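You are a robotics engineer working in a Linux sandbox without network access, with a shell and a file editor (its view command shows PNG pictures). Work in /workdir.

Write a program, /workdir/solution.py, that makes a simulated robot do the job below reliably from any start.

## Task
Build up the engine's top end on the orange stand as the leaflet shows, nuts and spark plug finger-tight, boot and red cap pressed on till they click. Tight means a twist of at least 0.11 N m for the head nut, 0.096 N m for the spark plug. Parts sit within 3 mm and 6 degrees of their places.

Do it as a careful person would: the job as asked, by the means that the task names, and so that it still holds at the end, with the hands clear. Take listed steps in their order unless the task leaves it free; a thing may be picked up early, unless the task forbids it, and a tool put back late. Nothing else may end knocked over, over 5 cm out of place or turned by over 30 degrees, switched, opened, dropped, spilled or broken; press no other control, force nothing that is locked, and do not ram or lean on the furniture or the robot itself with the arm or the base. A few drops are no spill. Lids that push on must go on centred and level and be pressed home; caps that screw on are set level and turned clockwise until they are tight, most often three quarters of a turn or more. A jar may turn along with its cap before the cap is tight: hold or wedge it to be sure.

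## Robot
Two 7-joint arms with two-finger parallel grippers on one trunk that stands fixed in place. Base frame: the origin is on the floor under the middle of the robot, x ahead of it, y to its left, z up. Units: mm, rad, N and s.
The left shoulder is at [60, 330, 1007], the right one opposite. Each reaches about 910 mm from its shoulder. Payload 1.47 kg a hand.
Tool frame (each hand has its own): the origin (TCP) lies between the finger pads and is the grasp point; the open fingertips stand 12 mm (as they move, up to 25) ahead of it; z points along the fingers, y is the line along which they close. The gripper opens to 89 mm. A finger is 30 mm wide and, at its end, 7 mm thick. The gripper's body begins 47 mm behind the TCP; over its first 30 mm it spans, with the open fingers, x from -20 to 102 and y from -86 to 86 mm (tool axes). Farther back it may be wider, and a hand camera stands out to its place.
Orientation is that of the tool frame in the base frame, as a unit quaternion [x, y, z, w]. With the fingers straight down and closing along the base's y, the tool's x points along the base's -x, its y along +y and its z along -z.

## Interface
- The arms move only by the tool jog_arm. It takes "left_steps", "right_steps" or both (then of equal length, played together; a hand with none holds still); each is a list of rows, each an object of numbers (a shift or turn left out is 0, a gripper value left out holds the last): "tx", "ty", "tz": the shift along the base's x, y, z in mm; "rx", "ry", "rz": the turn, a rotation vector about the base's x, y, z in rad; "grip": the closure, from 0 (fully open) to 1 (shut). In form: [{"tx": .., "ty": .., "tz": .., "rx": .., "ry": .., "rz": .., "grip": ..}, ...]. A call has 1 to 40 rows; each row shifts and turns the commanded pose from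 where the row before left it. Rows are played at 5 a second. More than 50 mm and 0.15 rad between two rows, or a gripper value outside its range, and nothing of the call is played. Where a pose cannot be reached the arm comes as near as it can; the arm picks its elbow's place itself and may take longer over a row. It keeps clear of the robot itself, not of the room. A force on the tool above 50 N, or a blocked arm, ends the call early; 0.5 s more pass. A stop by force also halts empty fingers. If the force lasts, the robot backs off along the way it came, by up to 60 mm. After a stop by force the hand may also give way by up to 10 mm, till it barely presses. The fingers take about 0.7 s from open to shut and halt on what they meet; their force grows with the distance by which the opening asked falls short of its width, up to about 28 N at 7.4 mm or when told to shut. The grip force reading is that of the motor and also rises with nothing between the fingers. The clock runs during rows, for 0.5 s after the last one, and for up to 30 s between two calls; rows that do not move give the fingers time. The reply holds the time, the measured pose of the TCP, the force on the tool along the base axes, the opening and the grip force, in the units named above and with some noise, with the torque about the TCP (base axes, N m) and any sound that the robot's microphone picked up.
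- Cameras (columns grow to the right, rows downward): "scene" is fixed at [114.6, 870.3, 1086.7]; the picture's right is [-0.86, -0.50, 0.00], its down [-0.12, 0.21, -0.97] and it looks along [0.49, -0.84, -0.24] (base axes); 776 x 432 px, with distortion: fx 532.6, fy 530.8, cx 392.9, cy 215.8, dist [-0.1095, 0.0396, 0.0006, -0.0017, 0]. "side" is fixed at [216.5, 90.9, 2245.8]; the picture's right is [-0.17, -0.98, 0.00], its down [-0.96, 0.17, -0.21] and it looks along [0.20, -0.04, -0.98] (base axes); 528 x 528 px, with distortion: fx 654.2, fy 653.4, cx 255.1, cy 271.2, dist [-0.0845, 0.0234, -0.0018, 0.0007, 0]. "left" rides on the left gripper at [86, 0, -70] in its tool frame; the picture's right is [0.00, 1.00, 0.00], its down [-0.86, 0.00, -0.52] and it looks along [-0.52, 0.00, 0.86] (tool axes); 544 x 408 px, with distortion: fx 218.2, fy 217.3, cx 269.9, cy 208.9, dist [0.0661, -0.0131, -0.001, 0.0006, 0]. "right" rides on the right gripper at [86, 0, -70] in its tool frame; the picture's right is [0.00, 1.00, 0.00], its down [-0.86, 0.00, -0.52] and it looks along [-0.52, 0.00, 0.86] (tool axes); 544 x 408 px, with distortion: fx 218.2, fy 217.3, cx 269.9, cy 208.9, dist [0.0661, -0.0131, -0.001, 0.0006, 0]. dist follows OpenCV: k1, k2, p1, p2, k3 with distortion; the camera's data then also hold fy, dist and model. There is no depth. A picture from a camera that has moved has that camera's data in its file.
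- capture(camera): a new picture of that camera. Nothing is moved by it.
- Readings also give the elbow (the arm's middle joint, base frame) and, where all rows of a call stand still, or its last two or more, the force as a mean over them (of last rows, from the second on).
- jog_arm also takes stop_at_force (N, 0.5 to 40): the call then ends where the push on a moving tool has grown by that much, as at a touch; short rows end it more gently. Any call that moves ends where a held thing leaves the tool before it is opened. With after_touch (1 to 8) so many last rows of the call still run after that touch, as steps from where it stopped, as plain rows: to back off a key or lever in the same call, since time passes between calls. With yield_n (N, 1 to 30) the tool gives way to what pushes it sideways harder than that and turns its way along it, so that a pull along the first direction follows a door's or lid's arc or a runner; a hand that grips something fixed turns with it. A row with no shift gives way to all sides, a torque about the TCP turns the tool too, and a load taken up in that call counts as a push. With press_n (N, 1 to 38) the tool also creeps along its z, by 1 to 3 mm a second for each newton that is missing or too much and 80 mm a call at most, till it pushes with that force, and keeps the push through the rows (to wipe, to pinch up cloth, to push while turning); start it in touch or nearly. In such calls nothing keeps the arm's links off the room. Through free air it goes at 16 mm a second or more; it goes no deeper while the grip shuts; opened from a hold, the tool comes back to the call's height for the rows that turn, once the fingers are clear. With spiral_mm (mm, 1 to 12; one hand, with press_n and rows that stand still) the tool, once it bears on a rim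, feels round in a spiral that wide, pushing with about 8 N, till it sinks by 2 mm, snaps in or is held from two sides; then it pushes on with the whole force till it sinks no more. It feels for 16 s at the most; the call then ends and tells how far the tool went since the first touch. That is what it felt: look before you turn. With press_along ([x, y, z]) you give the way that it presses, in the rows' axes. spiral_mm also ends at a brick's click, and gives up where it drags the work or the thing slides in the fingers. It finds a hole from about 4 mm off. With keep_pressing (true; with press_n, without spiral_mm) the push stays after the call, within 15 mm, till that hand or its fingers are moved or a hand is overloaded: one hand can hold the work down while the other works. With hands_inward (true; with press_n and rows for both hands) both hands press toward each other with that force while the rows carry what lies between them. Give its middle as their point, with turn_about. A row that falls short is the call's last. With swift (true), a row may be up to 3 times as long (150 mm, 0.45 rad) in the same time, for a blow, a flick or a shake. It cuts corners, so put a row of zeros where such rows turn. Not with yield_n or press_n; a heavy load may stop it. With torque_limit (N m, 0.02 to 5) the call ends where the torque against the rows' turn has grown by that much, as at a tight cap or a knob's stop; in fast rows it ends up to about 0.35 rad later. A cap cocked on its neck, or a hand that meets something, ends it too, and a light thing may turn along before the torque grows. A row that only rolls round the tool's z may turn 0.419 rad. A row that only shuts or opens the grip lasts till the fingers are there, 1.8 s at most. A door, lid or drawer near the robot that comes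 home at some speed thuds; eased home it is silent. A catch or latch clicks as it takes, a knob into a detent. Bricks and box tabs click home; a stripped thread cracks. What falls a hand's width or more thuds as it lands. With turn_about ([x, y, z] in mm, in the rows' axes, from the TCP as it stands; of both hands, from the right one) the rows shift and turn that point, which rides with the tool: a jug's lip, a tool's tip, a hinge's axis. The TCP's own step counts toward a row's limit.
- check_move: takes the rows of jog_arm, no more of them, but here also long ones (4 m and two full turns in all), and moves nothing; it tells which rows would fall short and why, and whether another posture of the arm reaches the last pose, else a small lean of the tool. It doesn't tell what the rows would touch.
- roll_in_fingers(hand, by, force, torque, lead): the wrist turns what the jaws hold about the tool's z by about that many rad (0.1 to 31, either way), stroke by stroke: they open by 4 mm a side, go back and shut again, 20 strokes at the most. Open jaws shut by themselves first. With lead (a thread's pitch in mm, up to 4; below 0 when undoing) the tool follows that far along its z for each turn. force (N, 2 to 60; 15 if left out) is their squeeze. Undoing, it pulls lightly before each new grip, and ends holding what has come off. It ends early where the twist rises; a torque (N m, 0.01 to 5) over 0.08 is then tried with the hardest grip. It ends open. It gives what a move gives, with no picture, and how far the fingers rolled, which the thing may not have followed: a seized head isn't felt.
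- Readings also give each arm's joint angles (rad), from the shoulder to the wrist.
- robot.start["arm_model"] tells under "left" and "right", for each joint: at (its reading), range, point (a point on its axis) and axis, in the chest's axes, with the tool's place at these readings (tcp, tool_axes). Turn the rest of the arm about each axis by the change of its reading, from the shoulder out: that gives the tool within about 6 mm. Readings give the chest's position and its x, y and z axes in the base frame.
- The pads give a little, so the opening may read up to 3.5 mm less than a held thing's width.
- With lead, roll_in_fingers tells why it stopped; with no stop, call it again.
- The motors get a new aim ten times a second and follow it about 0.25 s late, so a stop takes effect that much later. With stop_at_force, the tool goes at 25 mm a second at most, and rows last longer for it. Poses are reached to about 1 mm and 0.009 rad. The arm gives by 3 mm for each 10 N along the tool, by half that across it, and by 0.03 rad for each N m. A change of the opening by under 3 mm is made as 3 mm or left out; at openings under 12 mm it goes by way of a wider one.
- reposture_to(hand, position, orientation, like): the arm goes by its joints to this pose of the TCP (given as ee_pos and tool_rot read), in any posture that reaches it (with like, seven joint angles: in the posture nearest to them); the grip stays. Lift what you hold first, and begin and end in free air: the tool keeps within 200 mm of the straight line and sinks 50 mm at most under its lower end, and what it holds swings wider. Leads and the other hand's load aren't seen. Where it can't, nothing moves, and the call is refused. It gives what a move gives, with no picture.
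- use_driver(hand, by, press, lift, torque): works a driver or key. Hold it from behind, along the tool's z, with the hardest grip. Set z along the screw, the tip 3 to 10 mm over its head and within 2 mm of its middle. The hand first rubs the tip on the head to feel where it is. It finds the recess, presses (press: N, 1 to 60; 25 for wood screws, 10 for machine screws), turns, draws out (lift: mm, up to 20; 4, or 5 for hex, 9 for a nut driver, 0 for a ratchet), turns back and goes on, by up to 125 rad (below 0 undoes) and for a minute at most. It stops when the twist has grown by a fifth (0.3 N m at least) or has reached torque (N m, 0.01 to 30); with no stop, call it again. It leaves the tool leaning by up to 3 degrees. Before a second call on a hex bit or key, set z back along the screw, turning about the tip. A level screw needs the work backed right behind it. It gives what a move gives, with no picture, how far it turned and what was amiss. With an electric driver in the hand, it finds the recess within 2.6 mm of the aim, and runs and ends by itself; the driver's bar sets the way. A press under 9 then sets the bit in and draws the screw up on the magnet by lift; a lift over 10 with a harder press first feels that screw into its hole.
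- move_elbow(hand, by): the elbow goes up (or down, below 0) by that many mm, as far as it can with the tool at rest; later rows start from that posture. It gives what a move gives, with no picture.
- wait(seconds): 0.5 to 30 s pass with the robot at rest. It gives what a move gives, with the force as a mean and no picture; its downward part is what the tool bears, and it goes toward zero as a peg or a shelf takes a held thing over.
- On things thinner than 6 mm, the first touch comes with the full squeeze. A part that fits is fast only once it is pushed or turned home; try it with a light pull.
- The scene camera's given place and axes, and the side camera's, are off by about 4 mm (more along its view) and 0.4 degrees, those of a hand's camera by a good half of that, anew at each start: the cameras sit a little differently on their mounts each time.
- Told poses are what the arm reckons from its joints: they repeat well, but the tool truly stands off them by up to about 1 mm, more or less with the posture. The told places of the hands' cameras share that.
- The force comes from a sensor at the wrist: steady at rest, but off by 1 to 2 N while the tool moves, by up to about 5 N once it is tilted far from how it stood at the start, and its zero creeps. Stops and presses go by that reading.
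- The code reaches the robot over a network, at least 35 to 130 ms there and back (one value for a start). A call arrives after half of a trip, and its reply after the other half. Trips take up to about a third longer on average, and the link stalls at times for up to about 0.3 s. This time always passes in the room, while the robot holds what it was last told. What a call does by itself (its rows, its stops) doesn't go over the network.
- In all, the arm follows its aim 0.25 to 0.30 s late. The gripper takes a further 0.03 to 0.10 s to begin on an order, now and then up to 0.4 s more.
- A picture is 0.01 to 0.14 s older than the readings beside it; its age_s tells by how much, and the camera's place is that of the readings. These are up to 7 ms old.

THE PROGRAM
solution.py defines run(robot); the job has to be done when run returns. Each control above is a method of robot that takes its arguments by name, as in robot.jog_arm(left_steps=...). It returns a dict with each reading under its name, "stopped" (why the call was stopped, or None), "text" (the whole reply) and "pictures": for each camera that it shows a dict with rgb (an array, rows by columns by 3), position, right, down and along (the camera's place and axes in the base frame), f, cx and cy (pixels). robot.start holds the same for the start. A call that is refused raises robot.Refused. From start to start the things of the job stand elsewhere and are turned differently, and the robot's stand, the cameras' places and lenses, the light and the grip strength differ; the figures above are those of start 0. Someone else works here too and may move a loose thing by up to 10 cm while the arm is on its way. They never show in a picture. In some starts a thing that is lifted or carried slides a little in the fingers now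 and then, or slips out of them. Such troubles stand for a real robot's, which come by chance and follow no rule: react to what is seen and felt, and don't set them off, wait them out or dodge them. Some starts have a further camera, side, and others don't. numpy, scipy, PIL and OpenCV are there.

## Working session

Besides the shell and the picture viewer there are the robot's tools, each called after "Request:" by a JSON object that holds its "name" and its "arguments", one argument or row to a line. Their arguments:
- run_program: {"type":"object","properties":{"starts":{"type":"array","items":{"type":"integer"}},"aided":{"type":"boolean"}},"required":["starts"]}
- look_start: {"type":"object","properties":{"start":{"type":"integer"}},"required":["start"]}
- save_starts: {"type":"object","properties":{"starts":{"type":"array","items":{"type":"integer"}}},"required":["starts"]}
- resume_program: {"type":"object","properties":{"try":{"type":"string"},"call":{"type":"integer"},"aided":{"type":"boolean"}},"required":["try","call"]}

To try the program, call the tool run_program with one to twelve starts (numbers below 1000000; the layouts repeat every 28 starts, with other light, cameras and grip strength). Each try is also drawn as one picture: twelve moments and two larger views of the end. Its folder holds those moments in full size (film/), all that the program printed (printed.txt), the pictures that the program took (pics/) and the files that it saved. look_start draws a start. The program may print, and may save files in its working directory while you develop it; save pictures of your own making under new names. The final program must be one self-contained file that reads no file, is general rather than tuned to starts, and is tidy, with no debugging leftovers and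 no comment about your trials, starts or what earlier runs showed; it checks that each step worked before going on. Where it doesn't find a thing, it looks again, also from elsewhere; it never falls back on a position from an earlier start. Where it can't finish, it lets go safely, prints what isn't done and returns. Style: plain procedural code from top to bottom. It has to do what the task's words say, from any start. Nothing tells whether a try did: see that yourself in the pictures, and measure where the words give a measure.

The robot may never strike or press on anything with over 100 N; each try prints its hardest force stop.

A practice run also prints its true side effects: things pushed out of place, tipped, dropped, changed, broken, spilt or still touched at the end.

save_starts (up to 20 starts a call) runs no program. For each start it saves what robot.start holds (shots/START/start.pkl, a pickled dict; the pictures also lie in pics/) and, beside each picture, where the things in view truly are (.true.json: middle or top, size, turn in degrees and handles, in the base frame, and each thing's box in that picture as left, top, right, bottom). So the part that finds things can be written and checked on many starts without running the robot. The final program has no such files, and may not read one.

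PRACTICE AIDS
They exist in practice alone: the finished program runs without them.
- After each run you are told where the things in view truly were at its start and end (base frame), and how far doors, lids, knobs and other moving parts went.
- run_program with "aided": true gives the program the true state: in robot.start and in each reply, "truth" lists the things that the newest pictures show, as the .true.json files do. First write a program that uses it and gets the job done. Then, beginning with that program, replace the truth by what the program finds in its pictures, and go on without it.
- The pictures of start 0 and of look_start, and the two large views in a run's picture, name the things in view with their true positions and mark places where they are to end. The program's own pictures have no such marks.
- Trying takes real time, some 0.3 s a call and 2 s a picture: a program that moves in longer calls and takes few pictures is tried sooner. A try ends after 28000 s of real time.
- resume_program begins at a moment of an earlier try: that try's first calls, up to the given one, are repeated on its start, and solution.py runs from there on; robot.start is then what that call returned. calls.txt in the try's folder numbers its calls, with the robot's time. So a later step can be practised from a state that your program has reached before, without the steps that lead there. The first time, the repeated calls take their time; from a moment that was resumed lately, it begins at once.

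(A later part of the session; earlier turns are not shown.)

Request:
{"name": "run_program", "arguments": {
  "starts": [172,173,174,175,176,177,178,179,180,181,182,183]
}}

```text
start 172: the program ran to its end; ended at 1301 s after 864 calls; force stops 0; side effects: none; picture: runs/050_start172/film.png
truly, at the start (base frame, mm): crankcase middle [563.0, 126.0, 823.0], turned -180.0 degrees; base gasket middle [615.0, 467.0, 758.0], turned -90.0 degrees; cylinder barrel middle [646.0, 285.0, 779.0], turned -154.0 degrees; hollow dowel middle [553.0, 467.0, 757.0], turned -98.0 degrees; hollow dowel middle [492.0, 549.0, 748.0], turned 116.0 degrees; hollow dowel middle [521.0, 296.0, 757.0], turned -128.0 degrees; hollow dowel middle [460.0, 298.0, 757.0], turned -177.0 degrees; head gasket middle [655.0, -192.0, 753.0], turned -115.0 degrees; cylinder head middle [593.0, -73.0, 762.0], turned -90.0 degrees; copper washer middle [486.0, -42.0, 758.0], turned -90.0 degrees; copper washer middle [486.0, -102.0, 758.0], turned -90.0 degrees; copper washer middle [486.0, -162.0, 758.0], turned -90.0 degrees; copper washer middle [485.0, -222.0, 758.0], turned -90.0 degrees; head nut middle [416.0, 44.0, 746.0], turned -54.0 degrees; head nut middle [470.0, -269.0, 755.0], turned 33.0 degrees; head nut middle [423.0, -119.0, 755.0], turned -86.0 degrees
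truly, at the end (base frame, mm): crankcase middle [561.0, 125.0, 823.0], turned 179.0 degrees; base gasket middle [559.0, 111.0, 817.0], turned -91.0 degrees; cylinder barrel middle [554.0, 110.0, 847.0], turned 179.0 degrees; head gasket middle [560.0, 110.0, 878.0], turned -92.0 degrees; cylinder head middle [559.0, 111.0, 892.0], turned 178.0 degrees; copper washer middle [591.0, 77.0, 894.0], turned -4.0 degrees; copper washer middle [593.0, 141.0, 894.0], turned -73.0 degrees; copper washer middle [528.0, 79.0, 894.0], turned -89.0 degrees; copper washer middle [529.0, 143.0, 894.0], turned 32.0 degrees; head nut middle [593.0, 141.0, 908.0], turned 36.0 degrees; head nut middle [529.0, 143.0, 908.0], turned 99.0 degrees; head nut middle [527.0, 79.0, 908.0], turned 101.0 degrees; head nut middle [591.0, 77.0, 908.0], turned 141.0 degrees; spark plug middle [559.0, 111.0, 928.0], turned 112.0 degrees; plug boot middle [565.0, 539.0, 759.0], turned 19.0 degrees; inlet cap middle [562.0, 183.0, 812.0], turned -54.0 degrees
the head slipped out of the fingers over its place
the head isn't seen in its place; trying again
the nut slipped out of the fingers; trying again
the arm fell short of its pose; trying again
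the plug isn't where it was seen; trying again
stopped: no plug can be found
not done: plug, boot

start 173: the program ran to its end; ended at 1225 s after 693 calls; force stops 0; side effects: none; picture: runs/050_start173/film.png
truly, at the start (base frame, mm): crankcase middle [700.0, 93.0, 823.0], turned 94.0 degrees; base gasket middle [815.0, 417.0, 758.0], turned -90.0 degrees; cylinder barrel middle [690.0, 507.0, 777.0], turned 164.0 degrees; hollow dowel middle [775.0, 341.0, 757.0], turned -163.0 degrees; hollow dowel middle [608.0, 351.0, 757.0], turned 180.0 degrees; hollow dowel middle [629.0, 208.0, 757.0], turned 122.0 degrees; hollow dowel middle [728.0, 418.0, 757.0], turned -139.0 degrees; head gasket middle [784.0, -337.0, 750.0], turned 70.0 degrees; cylinder head middle [812.0, -112.0, 762.0], turned -90.0 degrees; copper washer middle [705.0, -82.0, 758.0], turned -90.0 degrees; copper washer middle [705.0, -142.0, 758.0], turned -90.0 degrees; copper washer middle [705.0, -202.0, 758.0], turned -90.0 degrees; copper washer middle [705.0, -262.0, 758.0], turned -90.0 degrees; head nut middle [761.0, -25.0, 753.0], turned 3.0 degrees; head nut middle [581.0, -215.0, 746.0], turned -178.0 degrees; head nut middle [665.0, -317.0, 755.0], turned -131.0 degrees
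truly, at the end (base frame, mm): crankcase middle [679.0, 102.0, 823.0], turned 95.0 degrees; base gasket middle [664.0, 100.0, 817.0], turned -85.0 degrees; cylinder barrel middle [663.0, 107.0, 847.0], turned 95.0 degrees; hollow dowel middle [693.0, 135.0, 877.0], turned 84.0 degrees; hollow dowel middle [693.0, 135.0, 816.0], turned -62.0 degrees; hollow dowel middle [635.0, 66.0, 816.0], turned 84.0 degrees; hollow dowel middle [635.0, 66.0, 877.0], turned 177.0 degrees; head gasket middle [664.0, 100.0, 878.0], turned 95.0 degrees; cylinder head middle [664.0, 101.0, 892.0], turned -85.0 degrees; copper washer middle [694.0, 135.0, 894.0], turned 27.0 degrees; copper washer middle [635.0, 65.0, 894.0], turned -61.0 degrees; copper washer middle [629.0, 129.0, 894.0], turned -66.0 degrees; copper washer middle [699.0, 71.0, 894.0], turned 32.0 degrees; head nut middle [699.0, 71.0, 908.0], turned 132.0 degrees; head nut middle [629.0, 130.0, 908.0], turned 133.0 degrees; head nut middle [635.0, 66.0, 908.0], turned 107.0 degrees
the head gasket doesn't go into its place; trying again
the fingers didn't get hold of the nut; trying again

start 174: the program ran to its end; ended at 1193 s after 699 calls; force stops 0; side effects: none; picture: runs/050_start174/film.png
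truly, at the start (base frame, mm): crankcase middle [597.0, 112.0, 823.0], turned -88.0 degrees; base gasket middle [531.0, 510.0, 755.0], turned -173.0 degrees; cylinder barrel middle [581.0, 371.0, 779.0], turned -60.0 degrees; hollow dowel middle [587.0, 254.0, 748.0], turned 85.0 degrees; hollow dowel middle [429.0, 471.0, 757.0], turned 146.0 degrees; hollow dowel middle [390.0, 523.0, 757.0], turned 0.0 degrees; hollow dowel middle [406.0, 271.0, 757.0], turned 14.0 degrees; head gasket middle [581.0, -275.0, 752.0], turned -42.0 degrees; cylinder head middle [595.0, -99.0, 762.0], turned 27.0 degrees; copper washer middle [505.0, -32.0, 758.0], turned -90.0 degrees; copper washer middle [505.0, -92.0, 758.0], turned -90.0 degrees; copper washer middle [505.0, -152.0, 758.0], turned -90.0 degrees; copper washer middle [505.0, -212.0, 758.0], turned -90.0 degrees; head nut middle [389.0, 129.0, 746.0], turned 73.0 degrees; head nut middle [378.0, -43.0, 746.0], turned -21.0 degrees; head nut middle [415.0, -257.0, 755.0], turned 107.0 degrees
truly, at the end (base frame, mm): crankcase middle [596.0, 112.0, 823.0], turned -88.0 degrees; base gasket middle [611.0, 113.0, 817.0], turned -178.0 degrees; cylinder barrel middle [611.0, 106.0, 847.0], turned -88.0 degrees; hollow dowel middle [642.0, 146.0, 816.0], turned 177.0 degrees; hollow dowel middle [581.0, 79.0, 877.0], turned 28.0 degrees; head gasket middle [611.0, 112.0, 878.0], turned 2.0 degrees; cylinder head middle [611.0, 112.0, 892.0], turned 93.0 degrees; copper washer middle [578.0, 144.0, 894.0], turned -84.0 degrees; copper washer middle [642.0, 147.0, 894.0], turned -72.0 degrees; copper washer middle [645.0, 82.0, 894.0], turned 170.0 degrees; copper washer middle [580.0, 79.0, 894.0], turned 13.0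 degrees; head nut middle [581.0, 79.0, 908.0], turned 59.0 degrees; head nut middle [578.0, 143.0, 908.0], turned 96.0 degrees; head nut middle [642.0, 146.0, 908.0], turned 15.0 degrees; head nut middle [645.0, 82.0, 908.0], turned -175.0 degrees; spark plug middle [611.0, 112.0, 922.0], turned 58.0 degrees
the nut slipped out of the fingers; trying again
the fingers met something beside the nut; trying again
the fingers met something beside the nut; trying again
the nut can't be put down as it is held; trying again
the fingers met something beside the nut; trying again

start 175: the program ran to its end; ended at 707 s after 441 calls; force stops 0; side effects: none; picture: runs/050_start175/film.png
truly, at the start (base frame, mm): crankcase middle [663.0, 127.0, 823.0], turned -88.0 degrees; base gasket middle [715.0, 467.0, 758.0], turned -90.0 degrees; cylinder barrel middle [712.0, 316.0, 779.0], turned -90.0 degrees; hollow dowel middle [544.0, 495.0, 757.0], turned 115.0 degrees; hollow dowel middle [603.0, 249.0, 757.0], turned -179.0 degrees; hollow dowel middle [482.0, 448.0, 748.0], turned -153.0 degrees; hollow dowel middle [612.0, 437.0, 757.0], turned 130.0 degrees; head gasket middle [720.0, -233.0, 758.0], turned -102.0 degrees; cylinder head middle [710.0, -48.0, 762.0], turned 81.0 degrees; copper washer middle [605.0, -32.0, 758.0], turned -90.0 degrees; copper washer middle [605.0, -92.0, 758.0], turned -90.0 degrees; copper washer middle [605.0, -152.0, 758.0], turned -90.0 degrees; copper washer middle [605.0, -212.0, 758.0], turned -90.0 degrees; head nut middle [539.0, 32.0, 746.0], turned 118.0 degrees; head nut middle [500.0, -84.0, 755.0], turned 110.0 degrees; head nut middle [800.0, -232.0, 751.0], turned 70.0 degrees
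truly, at the end (base frame, mm): crankcase middle [663.0, 127.0, 823.0], turned -88.0 degrees; base gasket middle [679.0, 128.0, 817.0], turned -87.0 degrees; cylinder barrel middle [712.0, 316.0, 779.0], turned -90.0 degrees; hollow dowel middle [709.0, 161.0, 816.0], turned 103.0 degrees; hollow dowel middle [603.0, 249.0, 757.0], turned -179.0 degrees; hollow dowel middle [482.0, 448.0, 748.0], turned -153.0 degrees; hollow dowel middle [647.0, 94.0, 816.0], turned 175.0 degrees; head gasket middle [720.0, -233.0, 758.0], turned -102.0 degrees; cylinder head middle [710.0, -48.0, 762.0], turned 81.0 degrees; copper washer middle [605.0, -32.0, 758.0], turned -90.0 degrees; copper washer middle [605.0, -92.0, 758.0], turned -90.0 degrees; copper washer middle [605.0, -152.0, 758.0], turned -90.0 degrees; copper washer middle [605.0, -212.0, 758.0], turned -90.0 degrees; head nut middle [539.0, 32.0, 746.0], turned 118.0 degrees; head nut middle [500.0, -84.0, 755.0], turned 110.0 degrees; head nut middle [800.0, -232.0, 751.0], turned 70.0 degrees
the base gasket isn't seen in its place; trying again
the fingers didn't get hold of the base gasket; trying again
the base gasket can't be taken as it lies; trying again
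the base gasket can't be taken as it lies; trying again
stopped: the base gasket couldn't be fitted
not done: base gasket, barrel, dowel, dowel, head gasket, head, washer, washer, washer, washer, nut, nut, nut, nut, plug, boot

start 176: the program ran to its end; ended at 1224 s after 768 calls; force stops 0; side effects: none; picture: runs/050_start176/film.png
truly, at the start (base frame, mm): crankcase middle [581.0, 174.0, 823.0], turned -90.0 degrees; base gasket middle [615.0, 529.0, 758.0], turned -90.0 degrees; cylinder barrel middle [570.0, 409.0, 779.0], turned 86.0 degrees; hollow dowel middle [478.0, 570.0, 757.0], turned -136.0 degrees; hollow dowel middle [633.0, 285.0, 746.0], turned 180.0 degrees; hollow dowel middle [546.0, 547.0, 757.0], turned -131.0 degrees; hollow dowel middle [439.0, 582.0, 757.0], turned 15.0 degrees; head gasket middle [551.0, -210.0, 754.0], turned 149.0 degrees; cylinder head middle [615.0, -9.0, 762.0], turned -90.0 degrees; copper washer middle [508.0, 22.0, 758.0], turned -90.0 degrees; copper washer middle [508.0, -38.0, 758.0], turned -90.0 degrees; copper washer middle [508.0, -98.0, 758.0], turned -90.0 degrees; copper washer middle [508.0, -158.0, 758.0], turned -90.0 degrees; head nut middle [423.0, 115.0, 746.0], turned 76.0 degrees; head nut middle [394.0, -35.0, 755.0], turned -172.0 degrees; head nut middle [632.0, -190.0, 755.0], turned -171.0 degrees
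truly, at the end (base frame, mm): crankcase middle [581.0, 173.0, 823.0], turned -90.0 degrees; base gasket middle [597.0, 173.0, 817.0], turned 90.0 degrees; cylinder barrel middle [595.0, 167.0, 847.0], turned -90.0 degrees; hollow dowel middle [564.0, 142.0, 816.0], turned -35.0 degrees; hollow dowel middle [628.0, 205.0, 877.0], turned -59.0 degrees; hollow dowel middle [628.0, 205.0, 816.0], turned -110.0 degrees; hollow dowel middle [563.0, 141.0, 877.0], turned 174.0 degrees; head gasket middle [595.0, 173.0, 878.0], turned -90.0 degrees; cylinder head middle [595.0, 173.0, 892.0], turned -90.0 degrees; copper washer middle [563.0, 206.0, 894.0], turned 121.0 degrees; copper washer middle [627.0, 141.0, 894.0], turned -49.0 degrees; copper washer middle [564.0, 142.0, 894.0], turned 178.0 degrees; copper washer middle [628.0, 205.0, 894.0], turned 84.0 degrees; head nut middle [564.0, 141.0, 908.0], turned 115.0 degrees; head nut middle [628.0, 205.0, 908.0], turned 4.0 degrees; head nut middle [628.0, 141.0, 908.0], turned 108.0 degrees
the nut can't be taken as it lies; trying again
the arm fell short of its pose; trying again
the plug isn't where it was seen; trying again
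stopped: no plug can be found
not done: plug, boot

start 177: the program ran to its end; ended at 1081 s after 575 calls; force stops 0; side effects: none; picture: runs/050_start177/film.png
truly, at the start (base frame, mm): crankcase middle [651.0, 125.0, 823.0], turned 87.0 degrees; base gasket middle [586.0, 420.0, 755.0], turned 175.0 degrees; cylinder barrel middle [641.0, 283.0, 779.0], turned -24.0 degrees; hollow dowel middle [525.0, 335.0, 757.0], turned -83.0 degrees; hollow dowel middle [449.0, 330.0, 757.0], turned 179.0 degrees; hollow dowel middle [580.0, 518.0, 757.0], turned -43.0 degrees; hollow dowel middle [552.0, 267.0, 757.0], turned 141.0 degrees; head gasket middle [646.0, -247.0, 754.0], turned 113.0 degrees; cylinder head middle [592.0, -77.0, 762.0], turned -92.0 degrees; copper washer middle [486.0, -44.0, 758.0], turned -92.0 degrees; copper washer middle [484.0, -104.0, 758.0], turned -92.0 degrees; copper washer middle [482.0, -163.0, 758.0], turned -92.0 degrees; copper washer middle [480.0, -223.0, 758.0], turned -92.0 degrees; head nut middle [425.0, 141.0, 746.0], turned 162.0 degrees; head nut middle [570.0, -177.0, 755.0], turned -100.0 degrees; head nut middle [415.0, -60.0, 755.0], turned -35.0 degrees
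truly, at the end (base frame, mm): crankcase middle [651.0, 126.0, 823.0], turned 88.0 degrees; base gasket middle [635.0, 126.0, 817.0], turned -3.0 degrees; cylinder barrel middle [636.0, 132.0, 847.0], turned 88.0 degrees; hollow dowel middle [603.0, 95.0, 816.0], turned -153.0 degrees; hollow dowel middle [669.0, 157.0, 877.0], turned 120.0 degrees; hollow dowel middle [669.0, 157.0, 816.0], turned -54.0 degrees; hollow dowel middle [603.0, 95.0, 877.0], turned 139.0 degrees; head gasket middle [635.0, 126.0, 878.0], turned 178.0 degrees; cylinder head middle [636.0, 126.0, 892.0], turned -92.0 degrees; copper washer middle [605.0, 160.0, 894.0], turned -108.0 degrees; copper washer middle [666.0, 93.0, 894.0], turned -103.0 degrees; copper washer middle [602.0, 96.0, 894.0], turned 175.0 degrees; copper washer middle [669.0, 156.0, 894.0], turned -78.0 degrees; head nut middle [602.0, 96.0, 908.0], turned 37.0 degrees; head nut middle [666.0, 93.0, 908.0], turned 121.0 degrees; head nut middle [669.0, 157.0, 908.0], turned 9.0 degrees

start 178: the program ran to its end; ended at 1331 s after 818 calls; force stops 0; side effects: none; picture: runs/050_start178/film.png
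truly, at the start (base frame, mm): crankcase middle [673.0, 133.0, 823.0], turned 98.0 degrees; base gasket middle [741.0, 446.0, 755.0], turned 58.0 degrees; cylinder barrel middle [762.0, 316.0, 779.0], turned -90.0 degrees; hollow dowel middle [533.0, 288.0, 748.0], turned -161.0 degrees; hollow dowel middle [692.0, 532.0, 757.0], turned 67.0 degrees; hollow dowel middle [647.0, 525.0, 757.0], turned 16.0 degrees; hollow dowel middle [592.0, 248.0, 757.0], turned 19.0 degrees; head gasket middle [714.0, -226.0, 756.0], turned 11.0 degrees; cylinder head middle [748.0, -66.0, 762.0], turned 101.0 degrees; copper washer middle [653.0, -44.0, 758.0], turned -89.0 degrees; copper washer middle [654.0, -104.0, 758.0], turned -89.0 degrees; copper washer middle [655.0, -164.0, 758.0], turned -89.0 degrees; copper washer middle [656.0, -224.0, 758.0], turned -89.0 degrees; head nut middle [809.0, 98.0, 746.0], turned -105.0 degrees; head nut middle [563.0, -81.0, 755.0], turned -55.0 degrees; head nut middle [559.0, -164.0, 755.0], turned -119.0 degrees
truly, at the end (base frame, mm): crankcase middle [673.0, 133.0, 823.0], turned 98.0 degrees; base gasket middle [658.0, 131.0, 817.0], turned 8.0 degrees; cylinder barrel middle [657.0, 136.0, 847.0], turned 98.0 degrees; hollow dowel middle [685.0, 167.0, 877.0], turned -6.0 degrees; hollow dowel middle [631.0, 95.0, 816.0], turned 21.0 degrees; head gasket middle [658.0, 130.0, 878.0], turned -172.0 degrees; cylinder head middle [658.0, 131.0, 892.0], turned 98.0 degrees; copper washer middle [694.0, 104.0, 894.0], turned 114.0 degrees; copper washer middle [685.0, 168.0, 894.0], turned -75.0 degrees; copper washer middle [621.0, 158.0, 894.0], turned -107.0 degrees; copper washer middle [630.0, 95.0, 894.0], turned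 -9.0 degrees; head nut middle [622.0, 158.0, 908.0], turned 25.0 degrees; head nut middle [694.0, 104.0, 908.0], turned 178.0 degrees; head nut middle [631.0, 95.0, 908.0], turned 97.0 degrees; head nut middle [685.0, 167.0, 908.0], turned 111.0 degrees; spark plug middle [658.0, 131.0, 922.0], turned 66.0 degrees
the base gasket slipped out of the fingers; trying again
the nut isn't where it was seen; trying again
the fingers met something beside the nut; trying again
the fingers met something beside the nut; trying again
the fingers met something beside the nut; trying again
the nut can't be taken as it lies; trying again
the nut slipped out of the fingers; trying again

start 179: the program ran to its end; ended at 1097 s after 596 calls; force stops 0; side effects: none; picture: runs/050_start179/film.png
truly, at the start (base frame, mm): crankcase middle [716.0, 75.0, 823.0], turned -97.0 degrees; base gasket middle [639.0, 421.0, 756.0], turned -174.0 degrees; cylinder barrel middle [695.0, 313.0, 779.0], turned -1.0 degrees; hollow dowel middle [494.0, 437.0, 757.0], turned -117.0 degrees; hollow dowel middle [632.0, 185.0, 748.0], turned -174.0 degrees; hollow dowel middle [688.0, 511.0, 746.0], turned 3.0 degrees; hollow dowel middle [753.0, 215.0, 757.0], turned 133.0 degrees; head gasket middle [757.0, -327.0, 751.0], turned 163.0 degrees; cylinder head middle [710.0, -122.0, 762.0], turned -143.0 degrees; copper washer middle [598.0, -82.0, 758.0], turned -89.0 degrees; copper washer middle [599.0, -142.0, 758.0], turned -89.0 degrees; copper washer middle [600.0, -202.0, 758.0], turned -89.0 degrees; copper washer middle [602.0, -262.0, 758.0], turned -89.0 degrees; head nut middle [556.0, 120.0, 746.0], turned -63.0 degrees; head nut middle [560.0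, -150.0, 755.0], turned 88.0 degrees; head nut middle [515.0, -262.0, 755.0], turned -84.0 degrees
truly, at the end (base frame, mm): crankcase middle [648.0, 92.0, 823.0], turned -97.0 degrees; base gasket middle [663.0, 91.0, 817.0], turned 174.0 degrees; cylinder barrel middle [662.0, 84.0, 847.0], turned -97.0 degrees; hollow dowel middle [698.0, 118.0, 816.0], turned -91.0 degrees; hollow dowel middle [627.0, 62.0, 877.0], turned 162.0 degrees; head gasket middle [663.0, 89.0, 878.0], turned -97.0 degrees; cylinder head middle [663.0, 91.0, 892.0], turned -97.0 degrees; copper washer middle [699.0, 119.0, 894.0], turned -174.0 degrees; copper washer middle [691.0, 56.0, 894.0], turned -109.0 degrees; copper washer middle [635.0, 126.0, 894.0], turned -136.0 degrees; copper washer middle [627.0, 63.0, 894.0], turned -3.0 degrees; head nut middle [627.0, 62.0, 908.0], turned 51.0 degrees; head nut middle [698.0, 119.0, 908.0], turned 1.0 degrees; head nut middle [635.0, 126.0, 908.0], turned -1.0 degrees; head nut middle [691.0, 55.0, 908.0], turned 117.0 degrees; spark plug middle [663.0, 91.0, 922.0], turned 68.0 degrees

start 180: the program ran to its end; ended at 1042 s after 678 calls; force stops 0; side effects: te nut0 on the floor; picture: runs/050_start180/film.png
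truly, at the start (base frame, mm): crankcase middle [642.0, 32.0, 823.0], turned -89.0 degrees; base gasket middle [615.0, 375.0, 758.0], turned -178.0 degrees; cylinder barrel middle [627.0, 179.0, 779.0], turned -1.0 degrees; hollow dowel middle [513.0, 169.0, 757.0], turned 59.0 degrees; hollow dowel middle [565.0, 136.0, 748.0], turned 42.0 degrees; hollow dowel middle [589.0, 303.0, 757.0], turned -104.0 degrees; hollow dowel middle [543.0, 402.0, 757.0], turned 129.0 degrees; head gasket middle [712.0, -301.0, 756.0], turned -29.0 degrees; cylinder head middle [662.0, -162.0, 762.0], turned -90.0 degrees; copper washer middle [555.0, -132.0, 758.0], turned -90.0 degrees; copper washer middle [555.0, -192.0, 758.0], turned -90.0 degrees; copper washer middle [555.0, -252.0, 758.0], turned -90.0 degrees; copper washer middle [555.0, -312.0, 758.0], turned -90.0 degrees; head nut middle [435.0, -74.0, 751.0], turned -157.0 degrees; head nut middle [496.0, -377.0, 755.0], turned 102.0 degrees; head nut middle [574.0, -402.0, 746.0], turned 112.0 degrees
truly, at the end (base frame, mm): crankcase middle [623.0, 43.0, 823.0], turned -87.0 degrees; base gasket middle [639.0, 44.0, 817.0], turned -177.0 degrees; cylinder barrel middle [639.0, 38.0, 847.0], turned -88.0 degrees; hollow dowel middle [608.0, 11.0, 877.0], turned 64.0 degrees; hollow dowel middle [669.0, 77.0, 877.0], turned 171.0 degrees; hollow dowel middle [608.0, 11.0, 816.0], turned -143.0 degrees; hollow dowel middle [669.0, 77.0, 816.0], turned 138.0 degrees; head gasket middle [639.0, 44.0, 878.0], turned 2.0 degrees; cylinder head middle [638.0, 44.0, 892.0], turned -88.0 degrees; copper washer middle [668.0, 77.0, 894.0], turned 176.0 degrees; copper washer middle [671.0, 14.0, 894.0], turned -123.0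 degrees; copper washer middle [608.0, 10.0, 894.0], turned -50.0 degrees; copper washer middle [605.0, 75.0, 894.0], turned 20.0 degrees; head nut middle [360.0, 42.0, 6.0], turned 123.0 degrees; head nut middle [608.0, 11.0, 908.0], turned 103.0 degrees; head nut middle [669.0, 78.0, 908.0], turned 170.0 degrees
the head gasket slipped out of the fingers; trying again
the head gasket isn't where it was seen; trying again
the nut slipped out of the fingers; trying again
the nut isn't where it was seen; trying again
the nut slipped out of the fingers; trying again
stopped: no nut can be found
not done: nut, plug, boot

start 181: the program ran to its end; ended at 1151 s after 692 calls; force stops 0; side effects: none; picture: runs/050_start181/film.png
truly, at the start (base frame, mm): crankcase middle [592.0, 34.0, 823.0], turned -87.0 degrees; base gasket middle [593.0, 393.0, 755.0], turned -107.0 degrees; cylinder barrel middle [613.0, 197.0, 779.0], turned -37.0 degrees; hollow dowel middle [460.0, 222.0, 757.0], turned -21.0 degrees; hollow dowel middle [609.0, 300.0, 757.0], turned -156.0 degrees; hollow dowel middle [521.0, 226.0, 757.0], turned -72.0 degrees; hollow dowel middle [514.0, 150.0, 757.0], turned -37.0 degrees; head gasket middle [650.0, -308.0, 758.0], turned -19.0 degrees; cylinder head middle [601.0, -195.0, 762.0], turned 3.0 degrees; copper washer middle [493.0, -141.0, 758.0], turned -86.0 degrees; copper washer middle [498.0, -200.0, 758.0], turned -86.0 degrees; copper washer middle [503.0, -260.0, 758.0], turned -86.0 degrees; copper washer middle [507.0, -320.0, 758.0], turned -86.0 degrees; head nut middle [515.0, -71.0, 746.0], turned 63.0 degrees; head nut middle [371.0, -257.0, 746.0], turned 9.0 degrees; head nut middle [421.0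, -226.0, 755.0], turned 21.0 degrees
truly, at the end (base frame, mm): crankcase middle [593.0, 34.0, 823.0], turned -87.0 degrees; base gasket middle [608.0, 35.0, 817.0], turned -176.0 degrees; cylinder barrel middle [608.0, 29.0, 847.0], turned -87.0 degrees; hollow dowel middle [638.0, 68.0, 877.0], turned -6.0 degrees; hollow dowel middle [578.0, 1.0, 816.0], turned -166.0 degrees; hollow dowel middle [637.0, 69.0, 816.0], turned -36.0 degrees; head gasket middle [607.0, 35.0, 878.0], turned 3.0 degrees; cylinder head middle [607.0, 35.0, 892.0], turned 93.0 degrees; copper washer middle [638.0, 69.0, 894.0], turned -170.0 degrees; copper washer middle [578.0, 2.0, 894.0], turned -23.0 degrees; copper washer middle [575.0, 65.0, 894.0], turned 41.0 degrees; copper washer middle [642.0, 5.0, 894.0], turned -99.0 degrees; head nut middle [574.0, 65.0, 908.0], turned -23.0 degrees; head nut middle [641.0, 5.0, 908.0], turned 8.0 degrees; head nut middle [638.0, 69.0, 908.0], turned 15.0 degrees; head nut middle [577.0, 1.0, 908.0], turned 107.0 degrees
the head gasket slipped out of the fingers over its place
the arm was stopped on its way; trying again
the nut can't be taken as it lies; trying again

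start 182: the program ran to its end; ended at 1189 s after 662 calls; force stops 0; side effects: none; picture: runs/050_start182/film.png
truly, at the start (base frame, mm): crankcase middle [625.0, 126.0, 823.0], turned -103.0 degrees; base gasket middle [683.0, 481.0, 755.0], turned 169.0 degrees; cylinder barrel middle [697.0, 331.0, 779.0], turned -70.0 degrees; hollow dowel middle [551.0, 496.0, 757.0], turned -26.0 degrees; hollow dowel middle [523.0, 502.0, 757.0], turned 8.0 degrees; hollow dowel middle [622.0, 232.0, 748.0], turned -172.0 degrees; hollow dowel middle [563.0, 412.0, 757.0], turned -39.0 degrees; head gasket middle [632.0, -201.0, 758.0], turned 104.0 degrees; cylinder head middle [712.0, -62.0, 762.0], turned -90.0 degrees; copper washer middle [605.0, -32.0, 758.0], turned -90.0 degrees; copper washer middle [605.0, -92.0, 758.0], turned -90.0 degrees; copper washer middle [605.0, -152.0, 758.0], turned -90.0 degrees; head nut middle [492.0, 115.0, 746.0], turned -80.0 degrees; head nut middle [775.0, -187.0, 755.0], turned -141.0 degrees; head nut middle [646.0, -125.0, 755.0], turned -93.0 degrees; head nut middle [730.0, -291.0, 751.0], turned -28.0 degrees
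truly, at the end (base frame, mm): crankcase middle [625.0, 126.0, 823.0], turned -103.0 degrees; base gasket middle [640.0, 124.0, 817.0], turned -13.0 degrees; cylinder barrel middle [638.0, 117.0, 847.0], turned -103.0 degrees; hollow dowel middle [678.0, 147.0, 816.0], turned -22.0 degrees; hollow dowel middle [601.0, 99.0, 877.0], turned -36.0 degrees; hollow dowel middle [678.0, 147.0, 877.0], turned -98.0 degrees; hollow dowel middle [601.0, 99.0, 816.0], turned 39.0 degrees; head gasket middle [640.0, 123.0, 878.0], turned 77.0 degrees; cylinder head middle [639.0, 123.0, 892.0], turned -104.0 degrees; copper washer middle [616.0, 161.0, 894.0], turned -66.0 degrees; copper washer middle [678.0, 146.0, 894.0], turned 178.0 degrees; copper washer middle [663.0, 85.0, 894.0], turned -131.0 degrees; head nut middle [678.0, 147.0, 908.0], turned 3.0 degrees; head nut middle [616.0, 161.0, 908.0], turned 49.0 degrees; head nut middle [601.0, 99.0, 908.0], turned 96.0 degrees; head nut middle [663.0, 84.0, 908.0], turned 113.0 degrees
the washer isn't where it was seen; trying again
the fingers didn't get hold of the plug; trying again

start 183: the program ran to its end; ended at 1256 s after 767 calls; force stops 0; side effects: none; picture: runs/050_start183/film.png
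truly, at the start (base frame, mm): crankcase middle [559.0, 22.0, 823.0], turned -86.0 degrees; base gasket middle [566.0, 351.0, 756.0], turned -12.0 degrees; cylinder barrel middle [620.0, 180.0, 779.0], turned -97.0 degrees; hollow dowel middle [431.0, 450.0, 748.0], turned 117.0 degrees; hollow dowel middle [533.0, 151.0, 757.0], turned -170.0 degrees; hollow dowel middle [381.0, 388.0, 748.0], turned -74.0 degrees; hollow dowel middle [633.0, 437.0, 757.0], turned -179.0 degrees; head gasket middle [661.0, -334.0, 755.0], turned 174.0 degrees; cylinder head middle [620.0, -184.0, 762.0], turned 54.0 degrees; copper washer middle [505.0, -132.0, 758.0], turned -90.0 degrees; copper washer middle [505.0, -192.0, 758.0], turned -90.0 degrees; copper washer middle [505.0, -252.0, 758.0], turned -90.0 degrees; copper washer middle [505.0, -312.0, 758.0], turned -90.0 degrees; head nut middle [440.0, 35.0, 746.0], turned -46.0 degrees; head nut middle [444.0, -325.0, 755.0], turned -102.0 degrees; head nut middle [380.0, -404.0, 746.0], turned -63.0 degrees
truly, at the end (base frame, mm): crankcase middle [558.0, 24.0, 823.0], turned -87.0 degrees; base gasket middle [573.0, 25.0, 817.0], turned -87.0 degrees; cylinder barrel middle [574.0, 19.0, 847.0], turned -87.0 degrees; hollow dowel middle [604.0, 58.0, 877.0], turned 118.0 degrees; hollow dowel middle [543.0, -9.0, 816.0], turned -144.0 degrees; hollow dowel middle [543.0, -9.0, 877.0], turned -120.0 degrees; hollow dowel middle [603.0, 58.0, 816.0], turned -151.0 degrees; head gasket middle [574.0, 25.0, 878.0], turned -176.0 degrees; cylinder head middle [573.0, 24.0, 892.0], turned 94.0 degrees; copper washer middle [540.0, 55.0, 894.0], turned -102.0 degrees; copper washer middle [604.0, 58.0, 894.0], turned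 176.0 degrees; copper washer middle [606.0, -6.0, 894.0], turned 7.0 degrees; copper washer middle [543.0, -10.0, 894.0], turned -80.0 degrees; head nut middle [604.0, 58.0, 908.0], turned 19.0 degrees; head nut middle [607.0, -6.0, 908.0], turned 127.0 degrees; head nut middle [543.0, -9.0, 908.0], turned -106.0 degrees
the barrel slipped out of the fingers; trying again
the barrel isn't where it was seen; trying again
the nut can't be taken as it lies; trying again
the nut slipped out of the fingers; trying again
a pose is out of the arm's reach; trying again
```

```bash
cd /workdir/tmp; for s in 172 176; do echo == $s; W=190 ./lg ../runs/050_start$s | grep -A32 "STEP 17 " | head -45; done; echo == 175; W=190 ./lg ../runs/050_start175 | grep -A22 "STEP 3 " | head -45; echo == 180;  W=190 ./lg ../runs/050_start180 | grep -A60 "STEP 1[3-6] " | tail -70
```

```text
== 172
 STEP 17 plug t 1060.6 real 2794
#114 again plug 0.70 [399. 394.5 756.9] az-140.1 tilt90.0 d [1.9 -0.2 -0.4]
#115 again plug 0.70 [398. 393.7 757.8] az-140.1 tilt86.3 d [-1. -0.8 0.9]
#116 load 0.33/0.32/0.32 d [0.1 -0. 0.1] a0.6 [559.3 110.6 940.6]
 lower to 942.6 drop 0.0
 .1086 l j4 [540.9 106.1 943.9] ln94 tw38 F [-0.3, -0.2, 0.7] Mz -0.04 op 10.0 @4: FORCE
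 lowered True
 SCREW_DOWN
 SHORT left hand would fall short: row 4 (row 4: joint 6 at its end (1 is at the shoulder); short by 1.0 mm and 0.07 rad; another posture of the arm reaches the last pose) [559.6 110.7 989.1
## the arm fell short of its pose; trying again
 search {'plug': 1}
 UNTANGLE
## the plug isn't where it was seen; trying again
 search {'plug': 1}
 SHORT right hand would fall short: row 2 (row 2: the arm would meet the robot's body; short by 42.0 mm and 0.0 rad; another posture of the arm reaches the last pose) [352.4 -319.5 860.4] az
 SHORT right hand would fall short: row 2 (row 2: the arm would meet the robot's body; short by 27.0 mm and 0.0 rad; another posture of the arm reaches the last pose) [352.4 -319.5 860.4] az
 SHORT right hand would fall short: row 2, 3 (row 2: the arm would meet the robot's body; short by 95.0 mm and 0.0 rad; another posture of the arm reaches the last pose) [352.4 -319.5 860.4]
 UNTANGLE
## stopped: no plug can be found
## not done: plug, boot
== 176
 STEP 17 plug t 962.4 real 2544
#89 again plug 0.57 [447.4 472.3 757.3] az132.5 tilt90.0 d [53.4 66.5 -0.3]
 plan plug None
#90 again plug 0.71 [446.6 472. 756.7] az127.2 tilt88.0 d [-0.8 -0.3 -0.5]
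#91 again plug 0.69 [446.6 471.4 756.7] az126.7 tilt86.8 d [0.1 -0.6 0.]
#92 load 0.32/0.33/0.25 d [0.2 0. 0.2] a0.2 [596.2 172.5 942.]
 lower to 945.7 drop 0.0
 .988 l j4 [578.6 177. 944.8] ln87 tw2 F [0.7, 0.3, 0.2] Mz -0.14 op 9.9 @4: FORCE
 lowered True
 SCREW_DOWN
## the arm fell short of its pose; trying again
 search {'plug': 1}
 UNTANGLE
 SHORT left hand would fall short: row 1, 2 (row 1: the arm would meet the robot's body; short by 69.0 mm and 0.105 rad; another posture of the arm reaches the last pose) [352.3 284.7 856.] 
 SHORT left hand would fall short: row 1, 2 (row 1: the arm would meet the robot's body; short by 114.0 mm and 0.105 rad; another posture of the arm reaches the last pose) [352.3 284.7 856.]
 SHORT left hand would fall short: row 1, 2, 3 (row 1: the arm would meet the robot's body; short by 110.0 mm and 0.052 rad; another posture of the arm reaches the last pose) [352.3 284.7 85
 UNTANGLE
## the plug isn't where it was seen; trying again
 search {'plug': 1}
 SHORT left hand would fall short: row 1, 2 (row 1: the arm would meet the robot's body; short by 75.0 mm and 0.105 rad; another posture of the arm reaches the last pose) [352.3 284.7 856.] 
 SHORT left hand would fall short: row 1, 2 (row 1: the arm would meet the robot's body; short by 107.0 mm and 0.105 rad; another posture of the arm reaches the last pose) [352.3 284.7 856.]
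 SHORT left hand would fall short: row 1, 2, 3 (row 1: the arm would meet the robot's body; short by 103.0 mm and 0.052 rad; another posture of the arm reaches the last pose) [352.3 284.7 85
 UNTANGLE
## stopped: no plug can be found
## not done: plug, boot
== 175
 STEP 3 base gasket t 157.3 real 324
#25 again base gasket 0.82 [714.8 467.1 757.4] az-180.0 tilt0.1 d [0.1 -0.3 0.2]
#26 again base gasket 0.84 [714.3 466.8 757.5] az-180.0 tilt0.1 d [-0.5 -0.3 0.1]
#27 load 0.73/0.73/0.73 d [0.2 0.7 -0.4] a0.7 [677.4 127. 915.1]
 lower to 825.1 drop 5.3
 .182 l j26 [677.5 127.3 857.9] ln0 tw21 F [-0.4, 0.7, -0.1] Mz 0.01 op 86.0 @19: FORCE
 .183 l j9 [678. 127.8 857.3] ln1 tw21 F [-3.3, 2.0, 1.0] Mz -0.05 op 86.0 @3: FORCE
 .184 l j9 [677.7 127.9 856.9] ln1 tw21 F [-2.7, 1.7, 0.5] Mz -0.03 op 86.0 @2: FORCE
 .189 l j3 [675.5 128.5 833.8] ln1 tw21 F [0.9, -0.5, 0.6] Mz 0.05 op 86.0 went [-2.4, 1.1, -23.0] | @3: SANK
 .190 l j3 [675.6 128.6 833.8] ln1 tw20 F [-1.5, 0.6, 1.0] Mz 0.01 op 86.0 @2: FORCE
 .201 l j3 [675.8 128.4 830.3] ln3 tw19 F [0.3, 0.2, 0.9] Mz 0.1 op 86.0 went [-0.3, -0.2, -3.7] | @3: SANK
 lowered True
#28 seen base gasket ['0.49/0.61', '0.61/0.64'] [-0.7 -1.4 5.9] az-0.7 tilt1.2
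 RUB_HOME
 .214 l j26 [677.8 126.9 841.2] ln0 tw20 F [-0.7, 0.6, 1.2] Mz 0.0 op 76.0 @26: FORCE
 .216 l j3 [677.8 126.8 841.1] ln0 tw20 F [-1.9, 1.0, 1.2] Mz 0.0 op 76.0 @3: FORCE
#29 seen base gasket ['0.51/0.65', '0.55/0.69'] [-0.7 -0.6 7.3] az-1.2 tilt5.2
 RUB_HOME
 .266 l j26 [677.1 127.1 855.7] ln0 tw20 F [0.1, 0.5, 0.0] Mz 0.01 op 76.0 @22: FORCE
 .268 l j6 [677.8 126.5 841.1] ln0 tw20 F [-1.0, 0.6, 0.9] Mz 0.0 op 76.0 @6: FORCE
 .269 l j3 [677.8 126.4 841.1] ln0 tw20 F [-1.2, 0.9, 0.8] Mz -0.01 op 76.0 @3: FORCE
#30 seen base gasket ['0.71/0.68', '0.68/0.70'] [-1.2 -1. 4.] az-1.4 tilt5.0
## the base gasket isn't seen in its place; trying again
== 180
## fitted: nut
 STEP 14 nut t 650.0 real 1426
 plan nut None
 plan nut None
 plan nut None
 MAKE_ROOM
 SET_ASIDE
 .664 l j4 [431.9 -68.5 817.] ln23 tw-21 F [-0.8, -0.1, -0.2] Mz 0.05 op 0.0 @4: the held thing left the tool
## the nut slipped out of the fingers; trying again
 plan nut None
 plan nut None
 plan nut None
 MAKE_ROOM
 SET_ASIDE
 .667 l j5 [432.3 -68.5 831.1] ln23 tw-21 F [-0.6, -0.1, -0.1] Mz 0.04 op 28.8 heard: thud, thud
## the nut isn't where it was seen; trying again
 plan nut None
 plan nut None
 MAKE_ROOM
 SET_ASIDE
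 LAY_DOWN
 .689 r j6 [530. -161.3 775.3] ln0 tw-20 F [-0.2, 0.8, 1.0] Mz 0.01 op 27.2 @6: FORCE
#89 again nut 0.91 [521.6 -161.6 755.3] az-89.5 tilt90.0 d [0.6 -0.6 0.]
#90 again nut 0.92 [521.3 -161.7 755.3] az-90.2 tilt90.0 d [-0.4 -0.1 0.]
#91 load 0.71/0.55/0.74 d [0.3 0. 0.3] a0.1 [668.3 78.8 929.4]
 lower to 919.3 drop 0.0
 .716 l j4 [667.7 97.9 919.5] ln90 tw-66 F [-0.6, -0.5, 0.8] Mz 0.1 op 14.8 @4: FORCE
 lowered True
 SCREW_DOWN
 stroke [5.3 0.]
 stroke [5.3 0.]
 stroke [5.3 0.]
 stroke [5.3 0.]
 stroke [5.3 0.]
 stroke [5.3 0.]
 stroke [5.3 0.]
 .787 l j13 [668.1 78.1 932.7] ln0 tw151 F [-0.8, 0.0, -0.3] Mz -0.02 op 12.8 @3: the torque grew by the amount asked
 stroke [0.7 14.]
## fitted: nut
 STEP 15 nut t 793.6 real 1975
#93 again nut 0.97 [506.7 -209.6 755.4] az150.0 tilt90.0 d [-0.1 -0. -0.1]
#94 again nut 0.97 [507.1 -210.1 755.3] az150.5 tilt90.0 d [0.3 -0.5 -0.]
 .812 r j4 [503.5 -208.9 822.7] ln8 tw135 F [-0.4, 0.3, 0.5] Mz -0.01 op 0.0 @4: the held thing left the tool
## the nut slipped out of the fingers; trying again
#95 again nut 0.98 [516.7 -192.7 755.3] az149.9 tilt90.0 d [9.6 17.5 0.]
#96 again nut 0.97 [516.9 -192.5 755.3] az148.7 tilt90.0 d [0.2 0.1 -0.]
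#97 again nut 0.97 [517.3 -192.5 755.3] az149.5 tilt90.0 d [0.4 0.1 -0.]
#98 load 0.73/0.72/0.46 d [-0.2 0.1 -0.1] a0.4 [671.1 14.4 928.2]
 lower to 920.8 drop 0.0
 .832 r j4 [662.9 -3.3 920.7] ln90 tw34 F [-3.2, 4.4, -0.9] Mz -0.77 op 14.8 @4: FORCE
 lowered True
 SCREW_DOWN
 stroke [5.3 0.]
 stroke [5.3 0.]
 stroke [5.3 0.]
 stroke [5.3 0.]
 stroke [5.3 0.]
 stroke [5.3 0.]
 stroke [5.3 0.]
 .909 l j13 [671.6 14.4 935.5] ln0 tw103 F [0.3, 0.8, 1.2] Mz -0.07 op 13.2 @5: the torque grew by the amount asked
 stroke [1.3 20.]
## fitted: nut
 STEP 16 nut t 913.6 real 2335
 search {'nut': 1}
 SHORT right hand would fall short: row 2 (row 2: joint 1, 3 at its end (1 is at the shoulder); short by 35.0 mm and 0.017 rad; another posture of the arm reaches the last pose) [379.7 -391.
 SHORT right hand would fall short: row 2 (row 2: joint 1, 3 at its end (1 is at the shoulder); short by 34.0 mm and 0.017 rad; another posture of the arm reaches the last pose) [379.7 -391.
 SHORT right hand would fall short: row 2, 3 (row 2: joint 1, 3 at its end (1 is at the shoulder); short by 35.0 mm and 0.0 rad; another posture of the arm reaches the last pose) [379.7 -391
 UNTANGLE
## stopped: no nut can be found
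## not done: nut, plug, boot
```

```bash
cd /workdir; cat src/g_motion.py; cat tmp/v.py; cat tmp/lg
```

```text
# ---------------------------------------------------------------- moving the arms

def call(job, control, **arguments):
    """Uses one of the robot's controls and keeps its readings."""
    reply = getattr(job["robot"], control)(**arguments)
    job["now"].update(reply)
    job["clicked"] |= "heard: snap" in reply["text"]
    return reply


def tool_pose(job, hand):
    return frame(job["now"][hand + "_ee_pos"], Rotation.from_quat(job["now"][hand + "_tool_rot"]).as_matrix())


def height_of(job, hand):
    return job["now"][hand + "_ee_pos"][2]


def opening_of(job, hand):
    return job["now"][hand + "_opening"]


def row(shift=(0, 0, 0), spin=(0, 0, 0)):
    return dict(zip(("tx", "ty", "tz", "rx", "ry", "rz"), map(float, np.r_[shift, spin])))


def closure(opening):
    return {"grip": float(np.clip(1 - opening / OPEN, 0, 1))}


def rows_along(poses, pace=1.0):
    """Even rows that lead through the poses; at pace 1 they are nearly as long as rows may be."""
    poses = np.array(poses)
    turns = Rotation.from_matrix(poses[:, :3, :3])
    effort = np.maximum(np.linalg.norm(np.diff(poses[:, :3, 3], axis=0), axis=1) / 45,
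                        (turns[1:] * turns[:-1].inv()).magnitude() / 0.14)
    done = np.r_[0, np.cumsum(effort / pace + 1e-6)]
    marks = np.linspace(0, done[-1], int(np.ceil(done[-1])) + 1)
    places = np.array([np.interp(marks, done, poses[:, axis, 3]) for axis in range(3)]).T
    turns = Slerp(done, turns)(marks)
    return [row(*change) for change in zip(np.diff(places, axis=0), (turns[1:] * turns[:-1].inv()).as_rotvec())]


def play(job, hand, rows, **options):
    """Plays rows and tells why they were stopped, if they were. A load that left the fingers ends the try."""
    for start in range(0, len(rows), 40):
        stopped = call(job, "jog_arm", **{hand + "_steps": rows[start:start + 40]}, **options)["stopped"]
        load = job["load"]
        if load and load["hand"] == hand and opening_of(job, hand) < load["asked"] + 2.5:
            job["load"] = None
            raise Missed(f"the {load['kind']} slipped out of the fingers")
        if stopped:
            return stopped
    return None


def move(job, hand, goal, pace=1.0, **options):
    return play(job, hand, rows_along([tool_pose(job, hand), goal], pace), **options)


def settle(job, hand, goal, within=0.5, weights=(1, 1, 0.3)):
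    """Goes straight to a near pose and corrects until it is there."""
    for _ in range(4):
        now = tool_pose(job, hand)
        if np.linalg.norm((goal - now)[:3, 3] * weights) < within and apart(goal[:3, :3], now[:3, :3]) < 0.8:
            return
        move(job, hand, goal, 0.5)
    if np.linalg.norm((goal - tool_pose(job, hand))[:3, 3]) > 3:
        raise Missed("the arm fell short of its pose")


def feel_down(job, hand, by, force, way=UP):
    """Lowers the tool gently and tells whether it touched something. An early touch must be felt twice."""
    end = tool_pose(job, hand)[:3, 3] @ way - by
    for _ in range(3):
        count = max(int(np.ceil(by / 4)), 1)
        if not play(job, hand, [row(-way * by / count)] * count, stop_at_force=force):
            return False
        before, by = by, tool_pose(job, hand)[:3, 3] @ way - end
        if by < 6 or before - by < 1.5:
            break
    return True


def moving_points(job, hand, opening):
    """Points on the hand, while its fingers go to an opening, and on its load."""
    narrow, wide = sorted(max(round(value), 4) for value in (opening, opening_of(job, hand)))
    points = list(hand_points(wide, narrow))
    if job["load"] and job["load"]["hand"] == hand:
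        points.append(carry(job["load"]["pose"], surface(job["load"]["model"]["solids"], 8)))
    return np.vstack(points).astype(np.float32)


def clear_over(job, hand, pose, opening, by):
    """The pose, raised as far as it takes to be so much over all things, and drawn in to be in reach."""
    space, shoulder = free_space(job, everything(job)), job["shoulders"][hand]
    pose = shifted(pose, UP * max(by - gaps(space, "wide", pose[None], moving_points(job, hand, opening))[0], 0))
    return shifted(pose, unit((shoulder - pose[:3, 3]) * LEVEL) * max(5 - spare_reach(shoulder, pose), 0))


def falls_short(job, hand, poses):
    text = job["robot"].check_move(**{hand + "_steps": rows_along(poses, 3.0)[:40]})["text"]
    return "would fall short" in text


def go(job, hand, goal, opening=None, onward=()):
    """Goes to a pose by a free way, with the fingers at an opening when it comes down.

    False if it can't, or if it couldn't go on from there to the onward poses.
    """
    start, shoulder, space = tool_pose(job, hand), job["shoulders"][hand], free_space(job, everything(job))
    points = moving_points(job, hand, opening or opening_of(job, hand))
    ways = [(route(space, shoulder, start, goal, points, pull), pull) for pull in (0, 70, 140)]
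    for way, _ in sorted(ways, key=lambda option: option[0][:, 2, 3].max() + option[1] / 2):
        if falls_short(job, hand, [start, *way, goal, *onward]):
            continue
        rows = rows_along([start, way[0]], 0.8) + [row()] + rows_along(way) + [row()] + rows_along([way[-1], goal], 0.6)
        if opening:
            rows[len(rows) // 3].update(closure(opening))
        if play(job, hand, rows):
            job["banned"][hand].append(goal)
            raise Missed("the arm was stopped on its way")
        return np.linalg.norm((goal - tool_pose(job, hand))[:3, 3]) < 8
    return False


def home(job, hand):
    """A pose in free air in front of a hand's shoulder."""
    shoulder = job["shoulders"][hand]
    return frame(shoulder + [330, np.sign(shoulder[1]) * 70, 20], DOWN)


def untangle(job, hand):
    """Brings an arm home by its joints, into the posture that it has at the start but with the wrist unrolled."""
    pose = tool_pose(job, hand)
    inward = unit((job["shoulders"][hand] - pose[:3, 3]) * LEVEL)
    move(job, hand, clear_over(job, hand, shifted(pose, 20 * UP), opening_of(job, hand), 70), 0.6)
    go(job, hand, frame(home(job, hand)[:3, 3] - 100 * inward, pose[:3, :3]))
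    like = list(job["robot"].start[hand + "_joint angles"][:6]) + [0.0]
    with contextlib.suppress(job["robot"].Refused):
        call(job, "reposture_to", hand=hand, position=home(job, hand)[:3, 3].tolist(), like=like,
             orientation=Rotation.from_matrix(DOWN).as_quat().tolist())


def travel(job, hand, goal, opening=None, onward=()):
    """Goes to a pose, after the other hand has gone out of the way."""
    other = HANDS[hand == HANDS[0]]
    if np.linalg.norm((home(job, other) - tool_pose(job, other))[:3, 3]) > 40:
        park(job, other)
    if not go(job, hand, goal, opening, onward):
        untangle(job, hand)
        if not go(job, hand, goal, opening, onward):
            job["banned"][hand].append(goal)
            raise Missed("a pose is out of the arm's reach")


def park(job, hand):
    if not go(job, hand, home(job, hand)) or job["now"][hand + "_joint angles"][5] < 0.3:
        untangle(job, hand)
from lib import *
# v.py RUN [half=30] looks... : close-ups (raw / overlay) of what each look was for
def focus(d):
    job=d['job'];why=d['why'][-1];hand=d['shot']['hand'];tool=d['shot']['own'][0]['pose']
    if why=='look_again': it=d['item'];return dict(it,model=MODELS[it['kind']]),[]
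    if job['load']: return dict(job['load'],pose=tool@job['load']['pose']),[]
    t=job['to do'][0];return thing(t['kind'],job['engine']['pose']@t['seat']),[job['engine']]
if __name__=='__main__':
    run='/workdir/runs/'+sys.argv[1];A=[];B=[];half=30
    for a in sys.argv[2:]:
        if a[0]=='h': half=int(a[1:]);continue
        if '_' in a: run='/workdir/runs/'+a;continue
        d=loadlook(run+'/look%03d.pkl'%int(a));v=lookview(d);it,oth=focus(d)
        b=closeup(v,it,half,240,oth);r=int(half*218/np.linalg.norm(middle_of(it)-v['eye'][:3,3]))
        A.append(cv2.resize(draw(v,[],240/(2*r+1),(pixels(v,middle_of(it)[None])[0],r)),(240,240)));cv2.putText(A[-1],a,(3,14),0,.5,(0,255,255));B.append(b)
    n=min(len(A),6);ims=[]
    for i in range(0,len(A),n):
        pad=[A[0]*0]*(n-len(A[i:i+n]));ims+=A[i:i+n]+pad+B[i:i+n]+pad
    sheet(ims,n)
#!/bin/bash
# lg RUN [from-pattern] [to-pattern]: compact log
sed -n "/${2:-SURVEY}/,/${3:-ZZZZ}/p" /workdir/runs/$1/log.txt | awk '/^ *lower to/{L=1} /^ *lowered/{L=0} /^ *look [0-9]/{k=$2;next} /^    [a-z ]+ [01]\.[0-9][0-9] \[/{next} /^ *\.[0-9]/{if(!L && $0!~/stopped|heard/)next} /^ *plan/{if($0!~/None/)next} /^ *engine/{if($2>0.55)next} /^ *(again|load|seen)/{$1="#"k" "$1} {print}' | sed -E 's/ J \[[^]]*\]//; s/ +/ /g; s/stopped in row ([0-9]+) \((left|right) hand\)/@\1/; s/the (left|right) tool went since the first touch:/went/; s/it sank and bears again, or is held from two sides/SANK/; s/\[ /[/g; s/ \]/]/g' | cut -c1-${W:-170}
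```

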